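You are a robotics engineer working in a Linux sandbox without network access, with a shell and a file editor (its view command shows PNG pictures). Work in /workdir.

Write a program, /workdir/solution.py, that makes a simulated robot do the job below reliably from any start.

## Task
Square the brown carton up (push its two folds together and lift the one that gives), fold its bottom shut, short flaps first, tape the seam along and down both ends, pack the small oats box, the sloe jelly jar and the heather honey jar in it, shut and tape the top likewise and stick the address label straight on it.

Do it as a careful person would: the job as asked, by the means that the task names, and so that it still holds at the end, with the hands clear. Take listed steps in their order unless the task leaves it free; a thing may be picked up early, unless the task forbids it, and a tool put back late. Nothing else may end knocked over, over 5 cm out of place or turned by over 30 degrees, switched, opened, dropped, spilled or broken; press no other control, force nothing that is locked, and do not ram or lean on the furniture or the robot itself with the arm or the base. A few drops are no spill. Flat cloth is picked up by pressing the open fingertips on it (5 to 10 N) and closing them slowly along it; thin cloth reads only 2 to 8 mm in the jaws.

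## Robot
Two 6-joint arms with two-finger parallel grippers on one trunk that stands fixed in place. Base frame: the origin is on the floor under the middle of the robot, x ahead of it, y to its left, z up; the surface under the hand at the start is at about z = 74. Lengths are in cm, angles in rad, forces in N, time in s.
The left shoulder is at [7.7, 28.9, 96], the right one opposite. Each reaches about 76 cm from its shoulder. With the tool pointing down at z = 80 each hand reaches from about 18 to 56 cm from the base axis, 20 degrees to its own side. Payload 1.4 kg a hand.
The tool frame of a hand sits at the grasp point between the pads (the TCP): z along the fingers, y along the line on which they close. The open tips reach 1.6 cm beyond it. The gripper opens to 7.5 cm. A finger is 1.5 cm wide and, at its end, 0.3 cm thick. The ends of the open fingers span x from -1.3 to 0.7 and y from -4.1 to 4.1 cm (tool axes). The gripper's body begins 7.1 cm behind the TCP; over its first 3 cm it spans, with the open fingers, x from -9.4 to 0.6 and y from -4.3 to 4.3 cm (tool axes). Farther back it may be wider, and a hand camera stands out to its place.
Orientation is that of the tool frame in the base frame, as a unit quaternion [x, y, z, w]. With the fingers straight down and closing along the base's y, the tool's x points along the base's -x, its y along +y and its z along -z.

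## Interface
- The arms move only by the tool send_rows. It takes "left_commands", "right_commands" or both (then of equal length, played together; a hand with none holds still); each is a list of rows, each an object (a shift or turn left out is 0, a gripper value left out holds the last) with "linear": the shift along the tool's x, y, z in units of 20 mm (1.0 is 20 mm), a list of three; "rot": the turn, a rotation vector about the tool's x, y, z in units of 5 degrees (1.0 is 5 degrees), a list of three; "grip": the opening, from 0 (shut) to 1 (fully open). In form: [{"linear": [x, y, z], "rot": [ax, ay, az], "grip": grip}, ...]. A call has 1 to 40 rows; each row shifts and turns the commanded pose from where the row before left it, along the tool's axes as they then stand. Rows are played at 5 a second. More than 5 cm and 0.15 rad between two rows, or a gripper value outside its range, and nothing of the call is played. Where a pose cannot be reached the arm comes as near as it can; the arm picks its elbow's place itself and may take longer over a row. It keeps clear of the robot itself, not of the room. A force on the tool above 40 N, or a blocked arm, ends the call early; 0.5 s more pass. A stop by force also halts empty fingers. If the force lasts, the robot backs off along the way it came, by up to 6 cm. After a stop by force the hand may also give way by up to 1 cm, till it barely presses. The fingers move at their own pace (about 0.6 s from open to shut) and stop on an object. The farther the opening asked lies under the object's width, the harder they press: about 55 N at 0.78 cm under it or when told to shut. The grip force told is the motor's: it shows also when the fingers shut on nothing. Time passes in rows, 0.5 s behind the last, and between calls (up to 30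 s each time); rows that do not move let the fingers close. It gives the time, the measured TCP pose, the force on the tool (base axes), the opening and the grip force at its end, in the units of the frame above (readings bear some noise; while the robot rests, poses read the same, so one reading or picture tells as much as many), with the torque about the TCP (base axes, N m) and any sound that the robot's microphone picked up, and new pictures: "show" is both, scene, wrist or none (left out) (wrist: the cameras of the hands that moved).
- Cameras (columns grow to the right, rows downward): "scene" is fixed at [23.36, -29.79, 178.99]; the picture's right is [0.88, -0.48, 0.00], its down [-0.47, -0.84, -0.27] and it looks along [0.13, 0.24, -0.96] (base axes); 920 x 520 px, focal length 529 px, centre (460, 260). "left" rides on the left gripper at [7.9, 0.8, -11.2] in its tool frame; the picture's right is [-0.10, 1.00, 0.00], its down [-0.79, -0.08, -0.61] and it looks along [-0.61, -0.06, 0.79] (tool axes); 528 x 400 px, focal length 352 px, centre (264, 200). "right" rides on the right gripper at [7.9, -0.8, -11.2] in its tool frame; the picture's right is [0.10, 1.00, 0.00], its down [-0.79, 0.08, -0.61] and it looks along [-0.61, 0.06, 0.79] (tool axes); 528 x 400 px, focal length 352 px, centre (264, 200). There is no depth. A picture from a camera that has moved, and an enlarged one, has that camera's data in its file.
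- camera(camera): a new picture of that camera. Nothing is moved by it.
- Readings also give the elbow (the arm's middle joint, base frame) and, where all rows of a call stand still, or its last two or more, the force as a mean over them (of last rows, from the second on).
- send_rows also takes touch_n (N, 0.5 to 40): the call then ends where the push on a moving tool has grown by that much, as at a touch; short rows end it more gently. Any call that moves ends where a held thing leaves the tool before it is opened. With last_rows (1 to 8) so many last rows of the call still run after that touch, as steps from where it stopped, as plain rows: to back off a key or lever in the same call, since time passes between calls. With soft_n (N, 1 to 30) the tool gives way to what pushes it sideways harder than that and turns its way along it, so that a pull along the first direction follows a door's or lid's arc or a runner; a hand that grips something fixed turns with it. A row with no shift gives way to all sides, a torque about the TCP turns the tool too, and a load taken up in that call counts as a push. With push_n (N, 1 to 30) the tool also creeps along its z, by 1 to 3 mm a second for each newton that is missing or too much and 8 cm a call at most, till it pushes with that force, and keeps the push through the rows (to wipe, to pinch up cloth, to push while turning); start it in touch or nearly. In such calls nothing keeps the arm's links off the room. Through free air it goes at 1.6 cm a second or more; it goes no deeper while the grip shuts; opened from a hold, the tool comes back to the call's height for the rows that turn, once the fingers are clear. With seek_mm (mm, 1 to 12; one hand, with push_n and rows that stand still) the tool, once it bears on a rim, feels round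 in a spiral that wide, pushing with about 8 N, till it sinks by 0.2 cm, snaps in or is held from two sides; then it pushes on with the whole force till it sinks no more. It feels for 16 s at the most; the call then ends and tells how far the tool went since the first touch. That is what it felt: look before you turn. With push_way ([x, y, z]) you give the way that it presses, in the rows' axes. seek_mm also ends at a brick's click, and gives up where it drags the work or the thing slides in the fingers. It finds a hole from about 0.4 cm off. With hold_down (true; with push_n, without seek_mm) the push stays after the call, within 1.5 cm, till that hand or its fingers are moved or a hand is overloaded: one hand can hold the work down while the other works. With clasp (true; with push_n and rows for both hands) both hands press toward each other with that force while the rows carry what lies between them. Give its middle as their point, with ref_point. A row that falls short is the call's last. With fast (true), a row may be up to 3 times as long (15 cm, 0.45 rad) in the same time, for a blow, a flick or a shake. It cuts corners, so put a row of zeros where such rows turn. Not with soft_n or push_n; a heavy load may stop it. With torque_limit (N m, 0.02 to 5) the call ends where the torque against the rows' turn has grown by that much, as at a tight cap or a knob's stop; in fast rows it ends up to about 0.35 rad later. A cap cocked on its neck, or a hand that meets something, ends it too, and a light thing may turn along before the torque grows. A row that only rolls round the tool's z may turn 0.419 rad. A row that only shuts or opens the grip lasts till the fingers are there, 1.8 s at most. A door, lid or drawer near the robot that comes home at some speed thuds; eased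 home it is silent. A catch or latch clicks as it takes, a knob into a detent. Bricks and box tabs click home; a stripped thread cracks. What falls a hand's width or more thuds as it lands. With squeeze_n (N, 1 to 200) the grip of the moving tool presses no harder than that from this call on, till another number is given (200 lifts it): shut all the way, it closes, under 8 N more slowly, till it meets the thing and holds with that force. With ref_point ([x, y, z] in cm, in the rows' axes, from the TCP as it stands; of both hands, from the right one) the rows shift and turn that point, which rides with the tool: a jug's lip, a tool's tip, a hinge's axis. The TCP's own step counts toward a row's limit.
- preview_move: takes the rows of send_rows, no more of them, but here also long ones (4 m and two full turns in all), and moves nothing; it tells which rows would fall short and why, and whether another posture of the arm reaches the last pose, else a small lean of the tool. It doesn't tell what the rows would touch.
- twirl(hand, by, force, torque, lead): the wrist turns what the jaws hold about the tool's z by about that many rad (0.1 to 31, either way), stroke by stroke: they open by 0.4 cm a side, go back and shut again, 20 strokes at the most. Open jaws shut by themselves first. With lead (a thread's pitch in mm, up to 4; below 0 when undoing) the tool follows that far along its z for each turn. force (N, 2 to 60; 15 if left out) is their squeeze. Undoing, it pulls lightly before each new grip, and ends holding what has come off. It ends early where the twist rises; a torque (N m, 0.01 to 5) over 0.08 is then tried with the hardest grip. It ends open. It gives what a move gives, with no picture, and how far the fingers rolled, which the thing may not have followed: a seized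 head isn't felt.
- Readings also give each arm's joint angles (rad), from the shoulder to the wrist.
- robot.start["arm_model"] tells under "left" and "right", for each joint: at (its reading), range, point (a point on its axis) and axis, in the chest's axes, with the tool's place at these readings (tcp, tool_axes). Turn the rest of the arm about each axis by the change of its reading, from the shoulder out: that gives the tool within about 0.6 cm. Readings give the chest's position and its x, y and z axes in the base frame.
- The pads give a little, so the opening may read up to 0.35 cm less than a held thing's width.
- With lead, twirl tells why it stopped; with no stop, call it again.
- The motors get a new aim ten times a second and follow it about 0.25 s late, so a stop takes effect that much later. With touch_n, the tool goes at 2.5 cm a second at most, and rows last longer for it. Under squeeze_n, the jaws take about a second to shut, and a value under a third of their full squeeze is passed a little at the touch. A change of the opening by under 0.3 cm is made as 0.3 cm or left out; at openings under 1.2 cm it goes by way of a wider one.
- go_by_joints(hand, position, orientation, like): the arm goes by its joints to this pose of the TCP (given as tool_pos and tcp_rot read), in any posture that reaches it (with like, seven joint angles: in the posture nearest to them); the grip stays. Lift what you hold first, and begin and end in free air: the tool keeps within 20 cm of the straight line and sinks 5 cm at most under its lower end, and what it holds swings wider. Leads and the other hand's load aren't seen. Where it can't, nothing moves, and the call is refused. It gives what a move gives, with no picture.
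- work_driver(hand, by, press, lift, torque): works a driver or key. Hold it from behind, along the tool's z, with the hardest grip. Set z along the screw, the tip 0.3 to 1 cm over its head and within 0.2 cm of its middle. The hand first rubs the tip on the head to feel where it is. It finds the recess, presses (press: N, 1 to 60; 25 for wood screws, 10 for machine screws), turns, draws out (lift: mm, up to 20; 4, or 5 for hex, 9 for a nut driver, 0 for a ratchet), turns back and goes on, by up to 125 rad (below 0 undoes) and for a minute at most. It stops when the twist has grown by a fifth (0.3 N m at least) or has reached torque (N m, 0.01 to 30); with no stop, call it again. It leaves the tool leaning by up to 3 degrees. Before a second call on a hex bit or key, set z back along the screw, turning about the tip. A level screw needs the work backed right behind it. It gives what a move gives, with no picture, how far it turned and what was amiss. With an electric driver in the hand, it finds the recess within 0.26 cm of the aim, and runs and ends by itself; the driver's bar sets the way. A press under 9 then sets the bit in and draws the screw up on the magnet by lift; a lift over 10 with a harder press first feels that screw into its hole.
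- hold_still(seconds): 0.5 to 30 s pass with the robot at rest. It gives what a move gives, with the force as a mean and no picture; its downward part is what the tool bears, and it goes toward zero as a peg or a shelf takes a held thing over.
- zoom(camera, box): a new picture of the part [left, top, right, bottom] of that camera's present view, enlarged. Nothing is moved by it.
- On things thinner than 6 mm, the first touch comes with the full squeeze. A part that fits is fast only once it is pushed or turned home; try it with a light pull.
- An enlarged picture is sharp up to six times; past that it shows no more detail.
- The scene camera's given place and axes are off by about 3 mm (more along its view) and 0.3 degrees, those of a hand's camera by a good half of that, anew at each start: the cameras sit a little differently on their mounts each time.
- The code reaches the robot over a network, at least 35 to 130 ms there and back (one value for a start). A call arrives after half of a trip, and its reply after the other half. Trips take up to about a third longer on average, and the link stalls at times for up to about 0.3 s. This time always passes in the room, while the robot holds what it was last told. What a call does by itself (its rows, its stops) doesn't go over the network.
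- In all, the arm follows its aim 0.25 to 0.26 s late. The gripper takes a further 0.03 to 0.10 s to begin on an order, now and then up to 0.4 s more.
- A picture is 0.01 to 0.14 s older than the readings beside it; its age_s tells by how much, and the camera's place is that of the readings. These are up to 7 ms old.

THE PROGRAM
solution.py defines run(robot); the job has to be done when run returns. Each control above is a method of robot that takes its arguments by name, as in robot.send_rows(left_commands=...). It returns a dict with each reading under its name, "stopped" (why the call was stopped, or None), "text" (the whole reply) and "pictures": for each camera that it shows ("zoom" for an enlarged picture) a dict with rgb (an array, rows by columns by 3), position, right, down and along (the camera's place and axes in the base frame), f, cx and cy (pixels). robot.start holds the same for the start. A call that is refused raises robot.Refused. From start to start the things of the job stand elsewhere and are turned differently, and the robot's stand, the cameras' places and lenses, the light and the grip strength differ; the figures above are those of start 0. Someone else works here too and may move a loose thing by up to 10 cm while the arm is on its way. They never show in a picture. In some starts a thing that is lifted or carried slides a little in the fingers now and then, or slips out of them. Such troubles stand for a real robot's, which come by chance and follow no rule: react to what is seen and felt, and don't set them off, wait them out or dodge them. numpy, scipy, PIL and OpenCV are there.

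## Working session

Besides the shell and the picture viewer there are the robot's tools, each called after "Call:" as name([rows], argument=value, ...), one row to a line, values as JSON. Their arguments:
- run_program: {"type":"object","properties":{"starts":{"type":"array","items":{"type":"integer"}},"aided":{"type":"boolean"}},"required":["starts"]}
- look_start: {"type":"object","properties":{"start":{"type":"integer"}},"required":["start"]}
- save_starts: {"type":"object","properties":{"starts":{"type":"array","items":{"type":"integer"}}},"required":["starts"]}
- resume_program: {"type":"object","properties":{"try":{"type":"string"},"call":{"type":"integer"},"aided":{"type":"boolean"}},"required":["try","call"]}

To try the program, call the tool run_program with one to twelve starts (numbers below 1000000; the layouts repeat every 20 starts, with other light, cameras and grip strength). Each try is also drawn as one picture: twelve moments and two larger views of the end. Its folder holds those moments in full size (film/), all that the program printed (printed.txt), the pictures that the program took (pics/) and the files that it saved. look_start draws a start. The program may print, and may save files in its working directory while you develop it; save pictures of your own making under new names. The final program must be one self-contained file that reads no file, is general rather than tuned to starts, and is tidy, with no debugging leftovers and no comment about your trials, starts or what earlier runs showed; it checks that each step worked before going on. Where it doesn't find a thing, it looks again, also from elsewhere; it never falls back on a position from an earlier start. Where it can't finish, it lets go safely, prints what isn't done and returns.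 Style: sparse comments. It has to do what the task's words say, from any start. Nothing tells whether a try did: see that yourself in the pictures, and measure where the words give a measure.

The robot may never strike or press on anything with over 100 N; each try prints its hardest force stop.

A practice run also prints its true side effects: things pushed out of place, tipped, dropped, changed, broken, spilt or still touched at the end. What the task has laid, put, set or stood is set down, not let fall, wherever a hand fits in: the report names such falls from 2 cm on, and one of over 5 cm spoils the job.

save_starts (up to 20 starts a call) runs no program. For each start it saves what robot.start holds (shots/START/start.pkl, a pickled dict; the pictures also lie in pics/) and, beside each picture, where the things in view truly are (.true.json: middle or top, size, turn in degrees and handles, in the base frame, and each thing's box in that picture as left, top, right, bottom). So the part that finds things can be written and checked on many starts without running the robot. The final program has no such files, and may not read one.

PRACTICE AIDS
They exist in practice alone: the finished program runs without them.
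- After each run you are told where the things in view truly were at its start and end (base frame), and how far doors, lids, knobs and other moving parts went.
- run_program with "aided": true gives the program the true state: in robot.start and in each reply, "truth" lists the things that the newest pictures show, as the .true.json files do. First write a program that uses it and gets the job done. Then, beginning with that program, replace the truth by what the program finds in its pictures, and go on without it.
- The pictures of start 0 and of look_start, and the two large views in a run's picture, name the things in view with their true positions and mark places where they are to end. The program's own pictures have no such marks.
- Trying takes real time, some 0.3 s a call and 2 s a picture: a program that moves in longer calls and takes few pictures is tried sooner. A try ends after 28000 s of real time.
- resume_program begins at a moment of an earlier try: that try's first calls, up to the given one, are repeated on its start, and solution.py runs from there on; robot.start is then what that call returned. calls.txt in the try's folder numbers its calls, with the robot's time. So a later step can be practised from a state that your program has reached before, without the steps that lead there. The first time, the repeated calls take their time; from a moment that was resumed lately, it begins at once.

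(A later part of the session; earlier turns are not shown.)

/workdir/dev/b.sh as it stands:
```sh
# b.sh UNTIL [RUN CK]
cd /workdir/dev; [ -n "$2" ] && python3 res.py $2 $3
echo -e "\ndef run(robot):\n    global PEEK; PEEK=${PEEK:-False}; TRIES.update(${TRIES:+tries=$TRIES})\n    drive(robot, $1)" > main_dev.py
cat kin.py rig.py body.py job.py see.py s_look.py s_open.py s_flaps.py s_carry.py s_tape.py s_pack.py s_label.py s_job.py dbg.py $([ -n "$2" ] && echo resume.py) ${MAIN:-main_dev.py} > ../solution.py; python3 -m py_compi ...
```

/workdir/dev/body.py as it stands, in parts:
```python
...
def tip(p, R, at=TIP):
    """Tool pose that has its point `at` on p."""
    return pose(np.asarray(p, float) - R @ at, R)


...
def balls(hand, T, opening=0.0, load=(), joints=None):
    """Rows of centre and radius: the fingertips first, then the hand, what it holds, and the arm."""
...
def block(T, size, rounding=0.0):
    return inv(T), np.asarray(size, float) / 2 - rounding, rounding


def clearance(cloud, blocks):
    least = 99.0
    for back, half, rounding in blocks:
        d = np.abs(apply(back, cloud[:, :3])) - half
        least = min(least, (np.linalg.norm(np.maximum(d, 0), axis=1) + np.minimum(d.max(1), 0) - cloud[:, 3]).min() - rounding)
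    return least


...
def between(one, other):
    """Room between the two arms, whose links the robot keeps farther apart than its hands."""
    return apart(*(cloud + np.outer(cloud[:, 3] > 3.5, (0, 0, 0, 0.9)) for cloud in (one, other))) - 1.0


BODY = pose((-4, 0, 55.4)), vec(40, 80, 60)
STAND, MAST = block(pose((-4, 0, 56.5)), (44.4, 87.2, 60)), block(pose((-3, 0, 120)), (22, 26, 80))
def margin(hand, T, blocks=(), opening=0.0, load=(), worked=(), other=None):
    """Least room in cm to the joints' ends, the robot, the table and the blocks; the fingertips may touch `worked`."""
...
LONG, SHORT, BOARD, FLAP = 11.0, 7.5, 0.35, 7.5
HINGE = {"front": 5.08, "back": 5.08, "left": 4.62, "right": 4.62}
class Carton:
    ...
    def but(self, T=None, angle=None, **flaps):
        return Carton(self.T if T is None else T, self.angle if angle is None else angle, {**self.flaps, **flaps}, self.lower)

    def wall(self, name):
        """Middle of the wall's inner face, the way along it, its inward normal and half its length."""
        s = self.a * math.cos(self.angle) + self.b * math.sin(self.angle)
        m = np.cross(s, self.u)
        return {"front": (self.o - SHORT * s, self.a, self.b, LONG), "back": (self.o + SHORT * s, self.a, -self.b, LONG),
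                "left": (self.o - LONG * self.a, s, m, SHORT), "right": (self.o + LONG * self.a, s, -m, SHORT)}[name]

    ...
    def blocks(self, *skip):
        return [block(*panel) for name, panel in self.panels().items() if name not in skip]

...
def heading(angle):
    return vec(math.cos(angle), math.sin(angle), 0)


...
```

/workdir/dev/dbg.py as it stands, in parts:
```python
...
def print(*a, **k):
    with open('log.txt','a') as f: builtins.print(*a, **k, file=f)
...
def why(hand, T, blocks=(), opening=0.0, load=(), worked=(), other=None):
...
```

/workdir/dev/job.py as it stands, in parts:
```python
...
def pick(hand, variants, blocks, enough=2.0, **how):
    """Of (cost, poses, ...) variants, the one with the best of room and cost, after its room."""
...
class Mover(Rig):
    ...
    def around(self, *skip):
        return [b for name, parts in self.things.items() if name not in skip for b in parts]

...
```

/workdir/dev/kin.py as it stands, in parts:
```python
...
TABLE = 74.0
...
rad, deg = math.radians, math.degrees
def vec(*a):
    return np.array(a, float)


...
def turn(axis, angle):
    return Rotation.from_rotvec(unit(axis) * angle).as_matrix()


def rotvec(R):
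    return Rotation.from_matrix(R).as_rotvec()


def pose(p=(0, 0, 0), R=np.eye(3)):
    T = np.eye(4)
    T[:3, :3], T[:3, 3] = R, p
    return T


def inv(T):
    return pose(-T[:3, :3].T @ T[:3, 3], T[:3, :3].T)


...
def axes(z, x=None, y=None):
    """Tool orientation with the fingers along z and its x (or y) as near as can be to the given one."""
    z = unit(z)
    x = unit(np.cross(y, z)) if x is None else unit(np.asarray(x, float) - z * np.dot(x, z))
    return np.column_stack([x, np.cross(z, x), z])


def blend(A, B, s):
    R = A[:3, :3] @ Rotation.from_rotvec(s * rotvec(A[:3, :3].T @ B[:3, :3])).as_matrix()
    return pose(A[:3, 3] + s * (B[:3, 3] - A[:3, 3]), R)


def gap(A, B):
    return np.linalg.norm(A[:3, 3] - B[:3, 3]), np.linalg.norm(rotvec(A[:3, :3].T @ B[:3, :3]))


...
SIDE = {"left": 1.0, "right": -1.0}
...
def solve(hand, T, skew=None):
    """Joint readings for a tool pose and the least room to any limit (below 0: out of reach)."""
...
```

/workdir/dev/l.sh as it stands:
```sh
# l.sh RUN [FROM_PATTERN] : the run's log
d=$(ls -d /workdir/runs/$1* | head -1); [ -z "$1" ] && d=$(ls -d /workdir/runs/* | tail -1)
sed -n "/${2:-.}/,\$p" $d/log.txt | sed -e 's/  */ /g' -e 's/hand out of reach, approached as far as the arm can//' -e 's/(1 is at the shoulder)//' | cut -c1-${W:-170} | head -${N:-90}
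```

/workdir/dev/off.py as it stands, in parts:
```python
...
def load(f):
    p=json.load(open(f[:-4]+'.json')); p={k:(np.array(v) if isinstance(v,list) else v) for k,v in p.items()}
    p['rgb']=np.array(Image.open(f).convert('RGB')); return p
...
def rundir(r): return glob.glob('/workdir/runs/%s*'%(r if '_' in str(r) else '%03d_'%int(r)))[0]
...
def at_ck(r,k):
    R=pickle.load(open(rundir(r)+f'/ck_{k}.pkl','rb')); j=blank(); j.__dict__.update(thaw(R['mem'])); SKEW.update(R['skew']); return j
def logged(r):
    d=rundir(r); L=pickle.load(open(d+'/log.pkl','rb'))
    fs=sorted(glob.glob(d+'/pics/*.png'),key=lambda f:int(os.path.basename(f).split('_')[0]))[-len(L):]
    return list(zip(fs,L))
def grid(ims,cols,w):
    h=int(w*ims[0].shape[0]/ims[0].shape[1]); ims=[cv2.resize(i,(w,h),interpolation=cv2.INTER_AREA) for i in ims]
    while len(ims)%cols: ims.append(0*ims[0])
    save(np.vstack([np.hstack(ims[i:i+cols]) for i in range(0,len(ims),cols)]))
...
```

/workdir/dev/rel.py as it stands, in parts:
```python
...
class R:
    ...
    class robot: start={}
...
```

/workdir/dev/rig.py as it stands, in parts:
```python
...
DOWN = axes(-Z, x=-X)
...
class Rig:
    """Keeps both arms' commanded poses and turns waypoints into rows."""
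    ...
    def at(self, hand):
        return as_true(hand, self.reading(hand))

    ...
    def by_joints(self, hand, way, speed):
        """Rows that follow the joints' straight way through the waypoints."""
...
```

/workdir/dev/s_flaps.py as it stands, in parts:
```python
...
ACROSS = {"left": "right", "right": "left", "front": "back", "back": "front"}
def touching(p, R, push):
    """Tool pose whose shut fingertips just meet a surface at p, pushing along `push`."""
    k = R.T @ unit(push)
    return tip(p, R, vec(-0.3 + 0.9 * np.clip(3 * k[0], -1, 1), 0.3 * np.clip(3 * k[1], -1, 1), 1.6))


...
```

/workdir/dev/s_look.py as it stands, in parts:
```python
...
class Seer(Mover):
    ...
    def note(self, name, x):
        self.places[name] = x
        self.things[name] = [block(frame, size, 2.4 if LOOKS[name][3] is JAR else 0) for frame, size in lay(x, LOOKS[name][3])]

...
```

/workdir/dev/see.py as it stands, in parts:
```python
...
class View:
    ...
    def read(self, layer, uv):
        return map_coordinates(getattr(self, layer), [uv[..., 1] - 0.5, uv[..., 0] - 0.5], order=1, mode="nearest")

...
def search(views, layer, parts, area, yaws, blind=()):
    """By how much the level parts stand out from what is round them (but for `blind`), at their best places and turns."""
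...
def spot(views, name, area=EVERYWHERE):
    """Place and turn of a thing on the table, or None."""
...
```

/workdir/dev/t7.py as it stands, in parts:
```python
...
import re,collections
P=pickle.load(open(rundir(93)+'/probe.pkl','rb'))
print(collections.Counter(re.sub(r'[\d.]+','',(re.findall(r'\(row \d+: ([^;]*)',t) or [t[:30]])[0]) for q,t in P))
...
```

```bash
cd /workdir/dev; N=40 W=170 ./l.sh 117_start54 'ck 6' | grep -A14 'look#103' | cut -c1-100; cat > t1.py <<'E'
exec(open('off.py').read())
j=at_ck('117_start54',7); print(j.places,j.bench,j.dock,j.edge,j.end)
def dbg(carton,spot,by,blocks):
    states = [carton.but(pose(carton.o + s * (vec(*spot[:2], carton.o[2]) - carton.o), turn(Z, s * by) @ carton.T[:3, :3])) for s in np.linspace(0, 1, 7)]
    for walls in itertools.permutations(HINGE, 2):
        if ACROSS[walls[0]] != walls[1]: continue
        rooms, ways = [], {}
        for hand, name in zip(SIDE, walls):
            variants = []
            for roll, tilt, lean in itertools.product((1, -1), (0.2, 0.45, 0.7), (0, 0.45, -0.45)):
                way = []
                for c in states:
                    middle, _, inward, half = c.wall(name)
                    along = np.cross(inward, Z)
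                    p = middle + math.copysign(half - 2, by) * along + 2.8 * Z - BOARD * inward
                    way.append((touching(p, axes(tilt * inward + lean * along - Z, x=roll * along), inward), inward))
                cramped = max(0, 1.2 - margin(hand, way[0][0], worked=carton.blocks()))
                variants.append((tilt + abs(lean) + cramped, [T for T, _ in way[::2]], way))
            room, (cost, _, ways[hand]) = pick(hand, variants, blocks)
            rooms.append((round(room,1),round(cost,1),[why(hand,T,blocks) for T,_ in ways[hand][::3]]))
        print(walls,rooms,round(min(between(balls("left", A), balls("right", B)) for (A, _), (B, _) in zip(*ways.values())),1))
dbg(j.carton,j.bench,rad(59),j.around())
E
python3 t1.py; grep -h 'spin ' /workdir/runs/117*/log.txt | tr -s ' \n' ' '
```

```text
 look#103 sl [0.72] d0.12 o[ 43.2 -14.2 86.6] yaw-75 th87 err[-0. 0.5] 0 th1 flaps 90 90 90 91 / 90 
 roller [14.8 0.3 -0.1]
 ~ ['heard: rip']
 roller [11.8 -0.4 3.9]
 roller [11.8 0.2 5. ]
 roller [11.7 0. 5.7]
 roller [11.1 0.3 6.8]
 roller [ 8.3 -1.4 7. ]
 ~ ['heard: snap, rip, rip']
 roller [3.2 0.3 6.5]
 ~ ['heard: rip, rip, rip']
 roller [-7.3 0. 6.6]
 ~ ['heard: snap']
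 roller [-8.3 0.7 19.7]
 in hand gun [ 0.06 -0.04 -0.03] [ 0. 1.2 -0.2] 0.67
{'leaflet': array([ 79.1 , -22.52,  -0.03]), 'label': array([62.81, 13.5 , -0.  ]), 'sloe': array([53.57, 18.05, -0.  ]), 'honey': array([40.96, 14.98,  0.  ]), 'oats': array([39.99, 24.71,  2.79]), 'gun': array([ 46.91, -63.9 ,   0.41])} [ 42. -13.] [42. -9.] 33.5 41.0
('front', 'back') [(-30.2, 26.4, ['j5:-24.6', 'j5:-25.2', 'reach:-29.1']), (-14.9, 9.3, ['j3:-7.5', 'j3:-11.8', 'j3:-14.9'])] -7.3
('back', 'front') [(-7.4, 9.3, ['reach:-7.4', 'stand:11.2', 'stand:8.0']), (2.0, 0.2, ['stand:13.5', 'stand:16.4', 'j3:9.7'])] 14.2
('left', 'right') [(1.7, 0.5, ['j5:3.4', 'stand:2.5', 'stand:1.7']), (-8.5, 0.7, ['table:17.4', 'reach:6.0', 'reach:-8.5'])] -3.9
('right', 'left') [(-99.0, 71.1, ['reach:-69.7', 'reach:-69.0', 'reach:-58.4']), (2.0, 0.2, ['j3:4.1', 'stand:6.9', 'stand:7.5'])] -9.1
 spin 60 -2.6 spin 61 1.4 spin 62 1.4 spin 62 1.4 spin 63 1.4 spin 34 1.4 spin 40 1.8 spin 60 1.4 spin 59 1.4 spin 59 1.4 spin 58 1.4 spin 57 0.7 spin 55 1.8 spin 59 -9.3 spin 45 1.4 spin 44 -4.9 spin 54 1.4 spin 61 1.4 spin 61 1.4 spin 62 1.4 
```

```bash
cd /workdir/dev; cat > t1.py <<'E'
exec(open('off.py').read())
LG=logged('117_start54')
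ims=[]
for i in (111,113,134,136):
    f,l=LG[i-1]; p=load(f); print(i,l['cam'],p['rgb'].shape)
    im=p['rgb']; ims.append(cv2.resize(im,(528,400)) if im.shape[1]==528 else cv2.resize(im[:,116:804],(528,400)))
grid(ims,2,528)
E
python3 t1.py; for s in 43 46 50 59; do echo "# $s"; grep -E 'roller|heard|tape ' /workdir/runs/117_start$s/log.txt | tr -s ' ' | sed "s/roller //; s/~ \['heard: //; s/'\]//" | tr -d '\n' | sed 's/ tape \[[^]]*\]/&\n/g' | cut -c1-260; done
```

```text
111 scene (520, 920, 3)
113 right (400, 528, 3)
134 scene (520, 920, 3)
136 right (400, 528, 3)
# 43
 [15.1 0.4 0.1] rip, rip [12. -0.2 4. ] [12. 0.1 4.9] rip [11.8 0.3 6. ] [ 9.4 -0.5 7. ] rip, rip [ 3.6 -0.1 6.7] rip, rip, rip [-7.3 0. 6.7] snap [-8.1 0.5 19.6] tape [nan nan nan 0.7 0.7 0.7 0.7 0.7 0.7 0.7 0.8]
 [15.1 0.6 0.1] rip, rip [12. -0.3 4. ] [12.1 0.2 5.1] [11.6 0.3 6.3] [ 9.1 -0.7 7. ] rip, rip [ 3.5 -0.2 6.7] rip, rip [-7.3 -0. 6.7] snap [-8.1 0.6 19.5] tape [nan nan nan 0.7 0.7 0.7 0.7 0.7 0.7 0.8 0.8]
 [15. 0.7 0.3] rip, rip [12. 0.1 4.6] rip [11. 0.8 6.7] rip [ 3.8 -1.1 6.5] rip, rip, rip [-7.2 -0.4 6.5] snap [-8.3 0.5 19.4] tape [1. 1.2 1.1 0.8 0.8 0.7 0.7 0.7 0.8 0.8 0.8]
 [15.1 0.9 0.2] rip, rip [12.1 -0.2 4.4] [11.7 0.6 6. ] rip [ 9.3 -0.4 6.9] rip, rip [ 3.7 -0.8 6.5] rip, rip, rip [-7.2 -0.2 6.5] snap [-8.1 0.8 19.3] tape [1. 1. 1. 0.6 0.7 0.7 0.7 0.7 0.7 0.7 0.7]
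# 46
 [14.9 0.7 0.2] rip [12.4 -0.1 4.2] rip [12.4 0.2 5.1] [12.4 0.1 5.8] rip [ 9.1 -0.3 7.5] rip, rip [3.4 0. 7.3] rip, rip, rip [-7.8 -0. 7.3] snap [-8.2 0.2 19.7] tape [0.8 0.8 0.8 0.5 0.5 0.5 0.5 0.5 0.5 0.5 0.5]
 [14.9 0.6 0.1] rip [12.3 -0.1 4.1] rip [12.3 0.1 5. ] [12.3 0.1 5.7] [11.4 0.3 7.2] [ 8.5 -1.3 7.4] rip, rip [3.2 0.3 7.2] rip, rip, rip [-7.7 0.2 7.3] snap [-8.2 0.6 19.8] tape [0.8 0.8 0.8 0.5 0.5 0.5 0.5 0.5 0.5 0.5 0.4]
# 50
 [14.6 0.4 0.1] rip, rip [12.5 -0.4 3.9] [12.6 0.2 4.9] [12.1 0.4 6.1] [ 8. -1.3 6.8] rip, rip [3.2 0.3 6.7] rip, rip, rip [-7.8 0.3 6.8] snap [-8.3 0.5 19.3] tape [nan nan nan 0.2 0.2 0.3 0.2 0.3 0.3 0.3 0.3]
 [14.7 0.5 0. ] rip, rip [12.4 -0.3 4.2] [12.5 0.3 5.2] [11.8 0.1 6.4] [ 8.3 -1.4 6.9] rip, rip [3.5 0.3 6.8] rip, rip, rip [-7.6 0.4 6.9] snap [-8.2 0.5 19.5] tape [ nan nan nan 0.1 0.2 -0.1 0.2 0.2 0.2 0.2 0.3]
# 59
 [15. 0.4 0.3] [10.7 -0.5 4.2] [10.5 0.1 5.4] [10.4 -0. 6.1] [10.4 -0.1 6.9] [10.2 -0.1 7.8] [ 8.9 -0.5 8.6] rip, rip [3.4 0.3 6.9] rip, rip, rip [-7.5 0.2 6.9] snap [-8.1 0.5 19.6] tape [nan nan nan 0.9 0.9 1. 1. 1. 1. 1. 1. ]
 [14.9 0.6 0.3] rip, rip [11.7 -0.4 4.2] [11.8 -0.1 5.1] [11.6 0.1 6.1] rip [ 8.8 -0.5 7.1] rip, rip [3.4 0.1 6.9] rip, rip, rip [-7.7 0.2 7. ] snap [-8.1 0.4 19.8] tape [nan nan nan 0.9 0.9 0.9 1. 1. 1. 1. 0.9]
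```

View /workdir/pics/z.jpg

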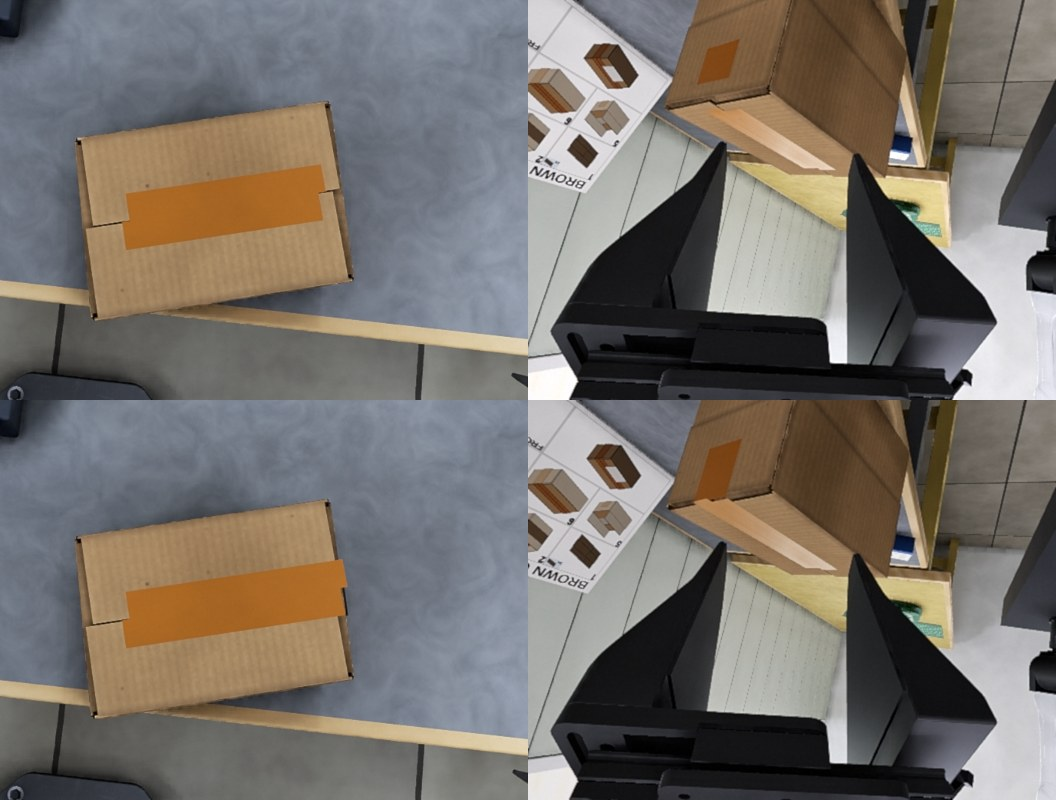

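```bash
cd /workdir/dev; N=22 W=175 ./l.sh 117_start45 'ck 2' | grep -v look#; N=30 W=170 ./l.sh 117_start52 'ck 1' | grep -E 'fetch|found'; sed -n 1,135p see.py
```

```text
-- ck 2 call 65 real 122
== open_up () t84
 place 0.5 [ 28. -30.] -90 False
 drag 4
 place -0.2 [ 28. -30.] -90 False
 drag 4
 ! stop 123.4 out of reach ["left : row 8 (row 8: the arm would meet the robot's body; short by 0.8 cm and 0.017 rad)"]
 [123.4] table | l [ 28.1 -15.2 77. ] e[-0.2 -0. 0. ] r0.5 F[-1 1 2] w0.00 | r [ 28.1 -58.9 76.4] e[ 0.3 -0.2 0. ] r1.0 F[-1 1 1] w1.29
 ! stop 124.2 out of reach ["left : row 1 (row 1: the arm would meet the robot's body; short by 0.4 cm and 0.017 rad)"]
 touch 40.9 [ 27.39 -57.36 74.56] [ 28.01 -15.91 75.49]
 ! stop 125.0 out of reach ["left : row 1 (row 1: the arm would meet the robot's body; short by 0.5 cm and 0.017 rad)"]
 touch 40.4 [ 27.15 -56.85 74.64] [ 28. -15.91 75.48]
 ! stop 125.8 out of reach ["left : row 1 (row 1: the arm would meet the robot's body; short by 0.5 cm and 0.017 rad)"]
 open 0.9 [ 26.77 -55.94 74.83] [ 28. -15.9 75.47]
 ! stop 126.7 out of reach ["left : row 1 (row 1: the arm would meet the robot's body; short by 0.6 cm and 0.0 rad)"]
 ! tight way 0.1 ('left', 'stand:-0.6') ('right', 'j3:3.0')
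 found sloe k0 0.70 true[41.1 7. 77.1] yaw58.0 tilt0 err[-0.6 0.8] -0
 found sloe k0 0.65 true[38.7 29.3 77.1] yaw88.0 tilt0 err[-0.6 0.7] -0
 fetch [58.52 4.58 1.7 ] 0.49989991212487295 2.6
 found oats k0 0.69 true[70.4 4.4 75.8] yaw-80.0 tilt0 err[-0.4 0.6] 0
 fetch [58.01 4.97 1.75] 1.1204316879766183 2.5
 found oats k0 0.61 true[70. 4.5 75.8] yaw-77.0 tilt0 err[-0.4 0.7] -0
 fetch [57.58 5.16 1.79] 0.9720202929357583 2.3
 found oats k0 0.64 true[69. 4.6 75.8] yaw-76.0 tilt0 err[-0.5 0.7] -0


# ---------------------------------------------------------------- seeing

def ramp(value, low, high):
    return np.clip((value - low) / (high - low), 0, 1)


def pixels(pic, step=1):
    v, u = np.mgrid[0:pic["rgb"].shape[0]:step, 0:pic["rgb"].shape[1]:step]
    return np.stack([u, v], -1) + 0.5


def table_top(pic):
    """Log colours of the pixels where the table must be."""
    uv = pixels(pic, 3)
    x, y, _ = np.moveaxis(on_level(pic, uv, TABLE), -1, 0)
    log = np.log(cv2.blur(pic["rgb"].astype(np.float32), (5, 5))[::3, ::3] + 1)
    return log[(x > 30) & (x < 78) & (y > -70) & (y < 35) & (ray(pic, uv)[..., 2] < 0) & (log[..., 1] > 4.1) & (log[..., 1] < 5.3)]


def table_colour(pics):
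    log = np.vstack([table_top(pic) for pic in pics])
    warm = log[:, 0] - log[:, 2]
    return np.median(log[warm < np.percentile(warm, 20) + 0.1], 0)


def corners(frame, size):
    return apply(frame, vec(*itertools.product((-0.5, 0.5), repeat=3)) * size)


class View:
    """A picture with its colours measured against the table's, and how far each pixel sees before the robot hides it."""

    def __init__(self, pic, grey, hiding):
        self.pic, self.eye = pic, pic["position"]
        top = table_top(pic) - grey
        plain = top[np.ptp(top, axis=1) < 0.1, 1]
        grey = grey + (np.median(plain) if len(plain) > 1500 else 0)
        log = np.log(cv2.GaussianBlur(pic["rgb"].astype(np.float32), (0, 0), 0.8) / np.exp(grey).astype(np.float32) + 0.05)
        light, red, yellow = log[..., 1], log[..., 0] - log[..., 1], log[..., 1] - log[..., 2]
        self.light, self.warm, self.brown = light, red + yellow, ramp(red + yellow, 0.12, 0.55)
        self.scarlet = ramp(red - 0.6 * yellow, 0.3, 0.7)
        self.gold = ramp(yellow - 1.5 * red, 0.05, 0.3) * ramp(light, -0.1, 0.15) * ramp(yellow, 0.15, 0.35)
        self.white = ramp(light, 0.2, 0.45) * ramp(red + yellow, 0.4, 0.2)
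        self.packet = np.maximum(self.white, ramp(-red - yellow, 0.35, 0.7))
        self.rim = np.maximum(self.white, self.brown)
        self.cover = np.full(light.shape, 999, np.float32)
        depths = (hiding[:, :3] - self.eye) @ pic["along"]
        for (*centre, r), depth in sorted(zip(hiding.tolist(), depths), key=lambda ball: -ball[1]):
            if depth > r + 1:
                wide = pic["f"] * r * np.linalg.norm(centre - self.eye) / depth ** 2
                cv2.circle(self.cover, project(pic, centre).astype(int).tolist(), int(wide + 1), float(depth - r), -1)

    def hide(self, parts, grow=1.0, ahead=3):
        for frame, size in parts:
            points = corners(frame, size + 2 * grow)
            depth = ((points - self.eye) @ self.pic["along"]).min()
            if depth > 2:
                mask = cv2.fillConvexPoly(np.zeros(self.cover.shape, np.uint8), cv2.convexHull(project(self.pic, points).astype(np.int32)), 1)
                self.cover[(mask > 0) & (self.cover > depth - ahead)] = depth - ahead

    def read(self, layer, uv):
        return map_coordinates(getattr(self, layer), [uv[..., 1] - 0.5, uv[..., 0] - 0.5], order=1, mode="nearest")

    def clear(self, uv, depth, border=3):
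        """Whether these pixels are in the picture and show what lies at that depth."""
        within = np.clip(uv, border, vec(*self.cover.shape[::-1]) - border)
        return (within == uv).all(-1) & (depth > 4) & (self.cover[within[..., 1].astype(int), within[..., 0].astype(int)] > depth)

    def cast(self, uv, frames, sizes):
        """Depth of the first box behind each pixel, and which it is (-1: none)."""
        d = ray(self.pic, uv) @ frames[:, :3, :3] + 1e-9
        o = np.einsum("nj,njk->nk", self.eye - frames[:, :3, 3], frames[:, :3, :3])[:, None]
        middle, half = -o / d, sizes[:, None] / 2 / np.abs(d)
        near, far = (middle - half).max(-1), (middle + half).min(-1)
        depth = np.where((near < far) & (near > 0), near, np.inf)
        return depth.min(0), np.where(np.isfinite(depth.min(0)), depth.argmin(0), -1)

    def outline(self, frames, sizes):
        """Places on the boxes' common outline: box, place on it, pixel, outward normal and pixels to a cm."""
        box, local, way = [], [], []
        for i, size in enumerate(sizes):
            for k in np.flatnonzero(size > 1):
                for signs in itertools.product((-0.5, 0.5), repeat=2):
                    for s in (np.arange(n := int(size[k] / 1.2)) + 0.5) / n - 0.5:
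                        box.append(i), local.append((*signs[:k], s, *signs[k:]) * size), way.append(frames[i, :3, k])
        box, local = np.array(box), np.array(local)
        p = placed(frames[box], local)
        depth = np.maximum((p - self.eye) @ self.pic["along"], 1)
        uv, scale = project(self.pic, p), self.pic["f"] / depth
        normal = (project(self.pic, p + 0.1 * np.array(way)) - uv) @ vec((0, 1), (-1, 0))
        length = np.linalg.norm(normal, axis=1)
        normal /= length[:, None] + 1e-9
        empty = lambda cm, keep: self.cast((uv + cm * scale[:, None] * normal)[keep], frames, sizes)[1] < 0
        keep = np.flatnonzero((length > 0.03 * scale) & self.clear(uv, depth))
        one, other = empty(0.03, keep), empty(-0.03, keep)
        normal[keep[other]] *= -1
        keep = keep[one != other]
        keep = keep[empty(0.6, keep)]
        keep = keep[~empty(-0.5, keep)]
        return box[keep], local[keep], uv[keep], normal[keep], scale[keep]

    def steps(self, layer, uv, normal, scale, reach):
        """How far out, in cm, the layer steps down best, and by how much."""
        cm = np.linspace(-reach - 0.5, reach + 0.5, 61)
        along = uv[:, None] + (scale[:, None] * cm)[..., None] * normal[:, None]
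        n = max(2, round(0.45 / (cm[1] - cm[0])))
        taper = np.arange(n, 0, -1) / (n * (n + 1) / 2)
        fall = correlate1d(self.read(layer, along), np.r_[taper[::-1], 0, -taper], axis=1, mode="nearest")
        best = (fall - 0.3 * (cm / (reach + 0.5)) ** 2).argmax(1).clip(1, 59)
        a, b, c = (fall[np.arange(len(uv)), best + k] for k in (-1, 0, 1))
        return cm[best] + (cm[1] - cm[0]) * np.clip((c - a) / (2 * np.maximum(2 * b - a - c, 1e-3)), -1, 1), b


def placed(frames, local):
    return np.einsum("nij,nj->ni", frames[:, :3, :3], local) + frames[:, :3, 3]


def boxes(parts):
    return tuple(np.array(column) for column in zip(*parts))


def fit(views, shape, start, spread, layer, reaches=(3, 2, 1.2, 0.7, 0.4), expected=None, warp=None):
    """Moves the boxes that shape(x) gives onto the outlines in the views; warp(x, view) is what a view has amiss.
    Gives x, how uncertain it is and the share of the outline that was met."""
    x, expected, prior = np.array(start, float), start if expected is None else expected, np.diag(1 / np.square(spread))
    for reach in reaches:
        xs = np.vstack([x, x + 1e-3 * np.eye(len(x))])
        shapes = [boxes(shape(one)) for one in xs]
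        J, miss, strength = [], [], []
        for view in views:
            frames, *nudged = [warp(one, view) @ F if warp else F for one, (F, _) in zip(xs, shapes)]
            box, local, uv, normal, scale = view.outline(frames, shapes[0][1])
            off, fall = view.steps(layer, uv, normal, scale, reach)
```

```bash
cd /workdir/dev; cat > e33.py <<'E'

def run(robot):
    r=Rig(robot); rng=np.random.default_rng(1); out=[]; n=0
    while n<330:
        h=['left','right'][n%2]; s=SIDE[h]
        R=axes(vec(*rng.normal(0,0.45,2),-1),x=heading(rng.uniform(0,6.3)))
        far=pose((36,s*rng.uniform(-18,40),rng.uniform(76,100)),R); near=pose(vec(14,*far[1:3,3]),R)
        way=[blend(far,near,k) for k in np.linspace(0,1,23)]
        ok=[solve(h,T)[1]>0.05 and margin(h,T)>-4 for T in way]
        if not all(ok[:3]) or margin(h,far)<2: continue
        last=ok.index(False)-1 if False in ok else 22
        cl=balls(h,way[last])
        if clearance(cl[:-7],[STAND,MAST])>0: continue
        path=r.by_joints(h,[r.at(h),far],150)[2::4]+[far,way[last]]
        rows=[]; at=r.at(h)
        for T in path:
            st=inv(at)@T; at=T; rows.append({'linear':(st[:3,3]/2).tolist(),'rot':(rotvec(st[:3,:3])/rad(5)).tolist()})
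        try: t=robot.preview_move(**{h+'_commands':rows})['text']
        except robot.Refused as e: t='refused '+str(e)
        out.append((h,far,way[last],len(rows),t)); n+=1
    pickle.dump(out,open('probe.pkl','wb'))
E
MAIN=e33.py ./b.sh 0
```

```text
built
```

Call:
run_program(starts=[45], aided=true)

```text
start 45: the program ran to its end; ended at 32 s after 330 calls; force stops 0; side effects: none; picture: runs/118_start45/film.png
truly, at the start (base frame, cm): brown carton middle [26.2, -29.3, 74.2], turned -81.0 degrees; small oats box middle [33.4, -0.5, 75.8], turned -38.0 degrees; sloe jelly jar middle [21.3, 6.8, 77.1], turned -121.0 degrees; heather honey jar middle [33.5, 17.6, 77.1], turned -169.0 degrees; address label middle [51.1, 2.1, 81.5], turned -78.0 degrees; brown carton left top flap middle [34.0, -24.5, 74.8], turned to 0.0 degrees (shut 90.0, open 0.0); brown carton left wall middle [25.7, -25.9, 74.8], turned to 2.0 degrees (shut 90.0, open 0.0); brown carton front top flap middle [35.0, -27.9, 74.2], turned to 0.0 degrees (shut 90.0, open 0.0); brown carton left bottom flap middle [17.3, -27.2, 74.8], turned to 0.0 degrees (shut 90.0, open 0.0); brown carton back top flap middle [37.4, -42.7, 75.1], turned to 0.0 degrees (shut 90.0, open 0.0); brown carton back wall middle [28.7, -44.1, 75.1], turned to 178.0 degrees (shut 90.0, open 0.0); brown carton back bottom flap middle [19.9, -45.6, 75.1], turned to 0.0 degrees (shut 90.0, open 0.0); label feeder middle [53.6, 2.6, 77.7], turned -78.0 degrees; carton leaflet middle [63.5, -31.6, 87.3], turned -90.0 degrees; red tape gun middle [39.6, -64.5, 76.9], turned 15.0 degrees
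truly, at the end (base frame, cm): brown carton middle [26.2, -29.3, 74.2], turned -81.0 degrees; small oats box middle [33.4, -0.5, 75.8], turned -38.0 degrees; sloe jelly jar middle [21.3, 6.8, 77.1], turned -121.0 degrees; heather honey jar middle [33.5, 17.6, 77.1], turned -169.0 degrees; address label middle [51.1, 2.1, 81.5], turned -78.0 degrees; brown carton left top flap middle [34.0, -24.5, 74.8], turned to 0.0 degrees (shut 90.0, open 0.0); brown carton left wall middle [25.7, -25.9, 74.8], turned to 2.0 degrees (shut 90.0, open 0.0); brown carton front top flap middle [35.0, -27.9, 74.2], turned to 0.0 degrees (shut 90.0, open 0.0); brown carton left bottom flap middle [17.3, -27.2, 74.8], turned to 0.0 degrees (shut 90.0, open 0.0); brown carton back top flap middle [37.4, -42.7, 75.1], turned to 0.0 degrees (shut 90.0, open 0.0); brown carton back wall middle [28.7, -44.1, 75.1], turned to 178.0 degrees (shut 90.0, open 0.0); brown carton back bottom flap middle [19.9, -45.6, 75.1], turned to 0.0 degrees (shut 90.0, open 0.0); label feeder middle [53.6, 2.6, 77.7], turned -78.0 degrees; carton leaflet middle [63.5, -31.6, 87.3], turned -90.0 degrees; red tape gun middle [39.6, -64.5, 76.9], turned 15.0 degrees
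truly, parts that move: brown carton left top flap turns from 90 (shut) to 0 (open) degrees: 0 at the start, 0 to 0 on the way, 0 at the end; brown carton left wall turns from 90 (shut) to 0 (open) degrees: 2 at the start, 2 to 2 on the way, 2 at the end; brown carton front top flap turns from 90 (shut) to 0 (open) degrees: 0 at the start, 0 to 0 on the way, 0 at the end; brown carton left bottom flap turns from 90 (shut) to 0 (open) degrees: 0 at the start, 0 to 0 on the way, 0 at the end; brown carton back top flap turns from 90 (shut) to 0 (open) degrees: 0 at the start, 0 to 0 on the way, 0 at the end; brown carton back wall turns from 90 (shut) to 0 (open) degrees: 178 at the start, 178 to 178 on the way, 178 at the end; brown carton back bottom flap turns from 90 (shut) to 0 (open) degrees: 0 at the start, 0 to 0 on the way, 0 at the end
```

```bash
cd /workdir/dev; cat > t1.py <<'E'
exec(open('off.py').read())
import re,collections
P=pickle.load(open(rundir(118)+'/probe.pkl','rb'))
print(collections.Counter(re.sub(r'[\d.]+','#',t)[:170] for *_,t in P).most_common(5))
D=[]
for h,far,near,n,t in P:
    m=re.findall(r"[Rr]ows? ([\d\- ,to]+)[^\n]*?body[^\n]*?short by ([\d.]+) cm",t)
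    if len(m)==1 and m[0][0].strip()==str(n): D.append((h,pose((float(m[0][1]),0,0))@near,1))
    elif not m: D.append((h,near,0))
print(len(D),sum(d[2] for d in D)); pickle.dump(D,open('probe2.pkl','wb'))
E
python3 t1.py
```

```text
[("left hand would fall short: row # (row #: the arm would meet the robot's body; short by # cm and # rad; no clear posture reaches the last pose from here)", 106), ("right hand would fall short: row # (row #: the arm would meet the robot's body; short by # cm and # rad; no clear posture reaches the last pose from here)", 57), ('every row is in reach', 43), ("left hand would fall short: row # (row #: the arm would meet the robot's body; short by # cm and # rad; no clear posture reaches the last pose from here; it does with the", 24), ('right hand would fall short: row #, #, # (row #: the arm would meet the other arm; short by # cm and # rad; no clear posture reaches the last pose from here)', 23)]
330 192
```

```bash
cd /workdir/dev; cat > t1.py <<'E'
exec(open('off.py').read())
import re
P=pickle.load(open(rundir(118)+'/probe.pkl','rb')); D=[]
for h,far,near,n,t in P:
    m=re.search(r"fall short: row (\d+) \(row \d+: the arm would meet the robot's body; short by ([\d.]+) cm",t)
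    if m and int(m[1])==n and float(m[2])<gap(far,near)[0]-0.3: D.append((h,pose((float(m[2]),0,0))@near,1))
    elif t.startswith('every'): D.append((h,near,0))
print(len(D),sum(d[2] for d in D)); pickle.dump(D,open('probe2.pkl','wb'))
B=block(*BODY); rows=[]
for h,T,hit in D:
    cl=balls(h,T,7.5); d=np.array([clearance(cl[i:i+1],[B]) for i in range(len(cl)-7)]); m=np.array([clearance(cl[i:i+1],[MAST]) for i in range(len(cl))])
    i=d.argmin(); rows.append((hit,i,d[i],*cl[i,:3],m.min(),m.argmin(),solve(h,T)[0][0]))
R=np.array(rows)
for hit in (1,0):
  for i in sorted(set(R[:,1])):
    S=R[(R[:,0]==hit)&(R[:,1]==i)]
    if len(S): print(hit,int(i),len(S),np.percentile(S[:,2],[0,25,50,75,100]).round(1))
S=R[(R[:,0]==1)&(R[:,2]>2.5)]; print(S[np.argsort(-S[:,2])][:22,1:].round(1))
E
python3 t1.py
```

```text
235 192
1 0 20 [-0.4  0.6  1.   2.5 11. ]
1 1 29 [-0.1  0.5  0.8  1.   9. ]
1 2 4 [0.5 0.8 0.9 1.  1.1]
1 3 5 [0.2 0.5 0.6 0.8 1. ]
1 4 2 [0.2 0.3 0.3 0.3 0.3]
1 5 2 [0.1 0.2 0.3 0.5 0.6]
1 6 6 [0.4 0.5 0.8 0.9 1. ]
1 7 11 [0.3 0.5 0.6 0.8 0.9]
1 8 1 [0.4 0.4 0.4 0.4 0.4]
1 9 1 [0.4 0.4 0.4 0.4 0.4]
1 10 3 [0.2 0.4 0.5 0.8 1. ]
1 11 2 [0.  0.  0.  0.  0.1]
1 12 9 [0.1 0.5 0.8 0.9 1.4]
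1 13 9 [0.5 0.5 0.7 0.9 5.9]
1 16 3 [0.  0.1 0.2 0.2 0.2]
1 17 5 [-0.7 -0.2 -0.1 -0.   0.7]
1 18 13 [0.2 0.4 0.4 0.5 1.6]
1 19 16 [0.2 0.4 0.5 0.6 2.8]
1 20 1 [0.8 0.8 0.8 0.8 0.8]
1 21 2 [0.2 0.4 0.7 0.9 1.1]
1 22 3 [0.1 0.1 0.1 0.2 0.2]
1 23 18 [-0.   0.1  0.2  0.5  0.7]
1 30 1 [0.2 0.2 0.2 0.2 0.2]
1 32 1 [0.4 0.4 0.4 0.4 0.4]
1 34 1 [0.4 0.4 0.4 0.4 0.4]
1 38 24 [-1.  -0.3 -0.   0.5  2.5]
0 0 20 [ 0.9  3.6  6.7  8.6 11.7]
0 1 17 [ 0.4  5.3  6.4  9.2 11.5]
0 5 2 [4.8 6.1 7.4 8.6 9.9]
0 7 2 [0.3 0.6 0.9 1.2 1.5]
0 22 1 [1.8 1.8 1.8 1.8 1.8]
0 38 1 [0.2 0.2 0.2 0.2 0.2]
[[  0.   11.   15.1  33.7  96.8   0.8  47.   -0.6]
 [  1.    9.   15.7  25.7  94.8  -3.9  39.    1.5]
 [  0.    8.8  14.4  39.5  94.6   1.6  47.   -0.7]
 [  0.    8.4  16.3  36.1  94.2   5.7  47.   -0.3]
 [ 13.    5.9  23.1  25.1  85.5  10.9  53.    0.3]
 [  0.    4.8  14.3  41.4  90.4   2.2  47.   -0.8]
 [  1.    4.4  18.7  33.8  89.3   3.6  47.   -0.5]
 [  0.    3.8  18.5  31.   88.7   1.5  47.   -0.8]
 [ 19.    2.8  20.4 -29.1  84.6  10.3  38.    0. ]
 [ 38.    2.5  10.5  34.8  90.1  11.6  47.   -0.3]]
```

```bash
cd /workdir/runs; for d in 116_* 117_*; do echo "# $d $(awk '/-- ck 2/{f=1} /-- ck 3/{f=0} f' $d/log.txt | grep -E 'look#|place|drag|table' | sed -E 's/ *look#[0-9]+ [a-z]+ \[[^]]*\] d[0-9.]+ o(\[[^]]*\]) yaw(-?[0-9]+).*/\1\2/; s/.*table.*/T/; s/ +/ /g' | uniq | tr -d '\n' | sed 's/T\[.*//' | cut -c1-230)"; done | grep drag
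```

```text
# 116_start42 [ 35.2 -21. 74.6]-87 place 0.5 [ 30.5 -10. ] -90 False drag 4[ 35.2 -21. 74.6]-87[ 31.9 -18.8 74.6]-93 place 0.8 [ 32.04 -10.7 ] -93 True[ 31.9 -18.8 74.6]-93T
# 116_start44 [ 39.4 -30.2 74.6]-79 place 0.4 [ 33. -17.5] -81 False drag 4[ 39.4 -30.2 74.6]-79[ 34.9 -25.9 74.6]-82 place 1.1 [ 34.56 -18.04] -81 True[ 34.9 -25.9 74.6]-82T
# 116_start45 [ 27.5 -36.7 74.6]-81 place 0.6 [ 28. -30.] -81 False drag 4[ 27.5 -36.7 74.6]-81[ 27.8 -36.8 74.6]-81 place 0.3 [ 26.99 -29.24] -80 True[ 27.8 -36.8 74.6]-81
# 116_start48 [ 44.7 -29.5 74.6]-76 place 0.4 [ 38. -20.] -81 False drag 4[ 44.7 -29.5 74.6]-76[ 40. -27.4 74.6]-80 place 1.3 [ 38.9 -20.45] -80 True[ 40. -27.4 74.6]-80T
# 116_start49 [ 46.5 -29.5 74.6]-68 place 0.3 [ 35.5 -20. ] -72 False drag 4[ 46.5 -29.5 74.6]-68[ 38.9 -26.8 74.6]-73 place 1.3 [ 37.11 -20.06] -73 True[ 38.9 -26.9 74.6]-73T
# 117_start42 [ 35.2 -21. 74.6]-87 place 0.5 [ 35.5 -10. ] -81 False drag 4[ 35.2 -21. 74.6]-87[ 37. -18.3 74.6]-85 place 1.1 [ 36.14 -10.33] -85 True[ 37. -18.3 74.6]-85T place 1.0 [ 38. -10.] -81 False[ 37. -16.3 81.3]-88
# 117_start43 [ 42.6 -18.4 74.6]-82 place 0.6 [ 40.5 -10. ] -81 False drag 4[ 42.6 -18.4 74.6]-82[ 42.4 -17. 74.6]-82 place 1.5 [41.2 -9.76] -82 True[ 42.3 -17. 74.6]-82T place 1.5 [40.97 -8.04] -82 True[ 41.6 -13.1 80.5]-84
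# 117_start45 [ 27.5 -36.7 74.6]-81 place 0.5 [ 28. -30.] -90 False drag 4[ 27.5 -36.7 74.6]-81[ 27.5 -36.8 74.6]-81 place -0.2 [ 28. -30.] -90 False drag 4[ 27.5 -36.8 74.6]-81[ 27.4 -36.9 74.6]-82
# 117_start50 [ 34.4 -36.4 74.6]-116 place 0.4 [ 30.5 -27.5] -108 False drag 3.9[ 34.4 -36.4 74.6]-116[ 31.9 -36.1 74.6]-115 place -0.2 [ 30.5 -27.5] -108 False drag 3.9[ 31.9 -36.1 74.6]-115[ 30.8 -36. 74.6]-114T place 0.4 [ 38. -32.5] -90 Fal
# 117_start54 [ 51.8 -23. 74.6]-90 place 0.5 [ 48. -12.5] -90 False drag 4[ 51.8 -23. 74.6]-90[ 48.9 -21. 74.6]-93 place 1.5 [ 49.2 -13.16] -93 True[ 48.9 -21. 74.6]-93T place 1.5 [ 49.26 -11.79] -93 True[ 49.2 -18.8 80.7]-93
# 117_start59 [ 53.4 -31.4 74.6]-88 place 0.3 [ 43. -17.5] -90 False drag 4[ 53.4 -31.4 74.6]-88[ 44.4 -25.9 74.6]-97 place 0.6 [ 45.13 -18.28] -97 True[ 44.4 -25.9 74.6]-97T place 1.1 [ 45.33 -16.73] -97 True[ 43.7 -21.8 80.6]-96
```

```bash
cd /workdir/dev; cat > t1.py <<'E'
exec(open('off.py').read())
j=at_ck('116_start52',1); j.note('sloe',vec(38.4,30.1,0))
name='oats'; x,blocks=j.places[name], j.around(name)+j.carton.blocks()
for far in (0,2.5,3.7,4.5):
  for tilt in (30,40,50,60,68):
    out=[(round(margin('left',tip((x[0]+far,x[1]+1,TABLE+3.6-0.6*(far>2.6)),turn(Z,rad(yaw))@turn(Y,-rad(tilt))@DOWN@turn(Z,rad(roll))),blocks),1),yaw,roll) for yaw in range(-60,31,15) for roll in (0,45,-45,90,-90)]
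    print(far,tilt,sorted(out)[::-1][:3])
E
python3 t1.py
```

```text
0 30 [(-12.2, 0, -90), (-12.3, -45, 90), (-12.9, -30, 90)]
0 40 [(-1.4, 0, -90), (-1.6, -30, 90), (-1.7, -45, 90)]
0 50 [(2.8, -15, 90), (1.5, -15, -45), (1.4, -30, 90)]
0 60 [(1.9, 15, -45), (1.6, 0, 0), (1.2, 0, -45)]
0 68 [(0.0, 0, -45), (-0.1, 15, -90), (-0.2, 15, -45)]
2.5 30 [(-19.2, 0, -90), (-19.4, -45, 90), (-19.8, -30, 90)]
2.5 40 [(-8.3, 0, -90), (-8.5, -30, 90), (-8.9, -45, 90)]
2.5 50 [(0.9, -30, 90), (0.1, -15, -90), (0.0, -45, 90)]
2.5 60 [(1.7, 0, -45), (1.6, -30, 90), (1.4, -15, -45)]
2.5 68 [(1.2, 0, -45), (1.0, 15, -45), (0.4, 15, -90)]
3.7 30 [(-22.4, 0, -90), (-22.7, -45, 90), (-23.0, -30, 90)]
3.7 40 [(-11.7, 0, -90), (-11.8, -30, 90), (-12.2, -45, 90)]
3.7 50 [(-2.5, -30, 90), (-2.7, 0, -90), (-3.2, -15, -90)]
3.7 60 [(1.2, -30, 90), (0.5, -15, 90), (0.3, -45, 90)]
3.7 68 [(1.2, 0, -45), (0.8, -15, -45), (0.6, 15, -90)]
4.5 30 [(-24.7, 0, -90), (-24.9, -45, 90), (-25.3, -30, 90)]
4.5 40 [(-13.9, 0, -90), (-14.1, -30, 90), (-14.5, -45, 90)]
4.5 50 [(-4.8, -30, 90), (-4.9, 0, -90), (-5.5, -15, -90)]
4.5 60 [(1.2, -30, 90), (0.4, -45, 90), (-0.6, -15, -90)]
4.5 68 [(1.2, 0, -45), (1.0, -15, -45), (0.3, 15, -90)]
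```

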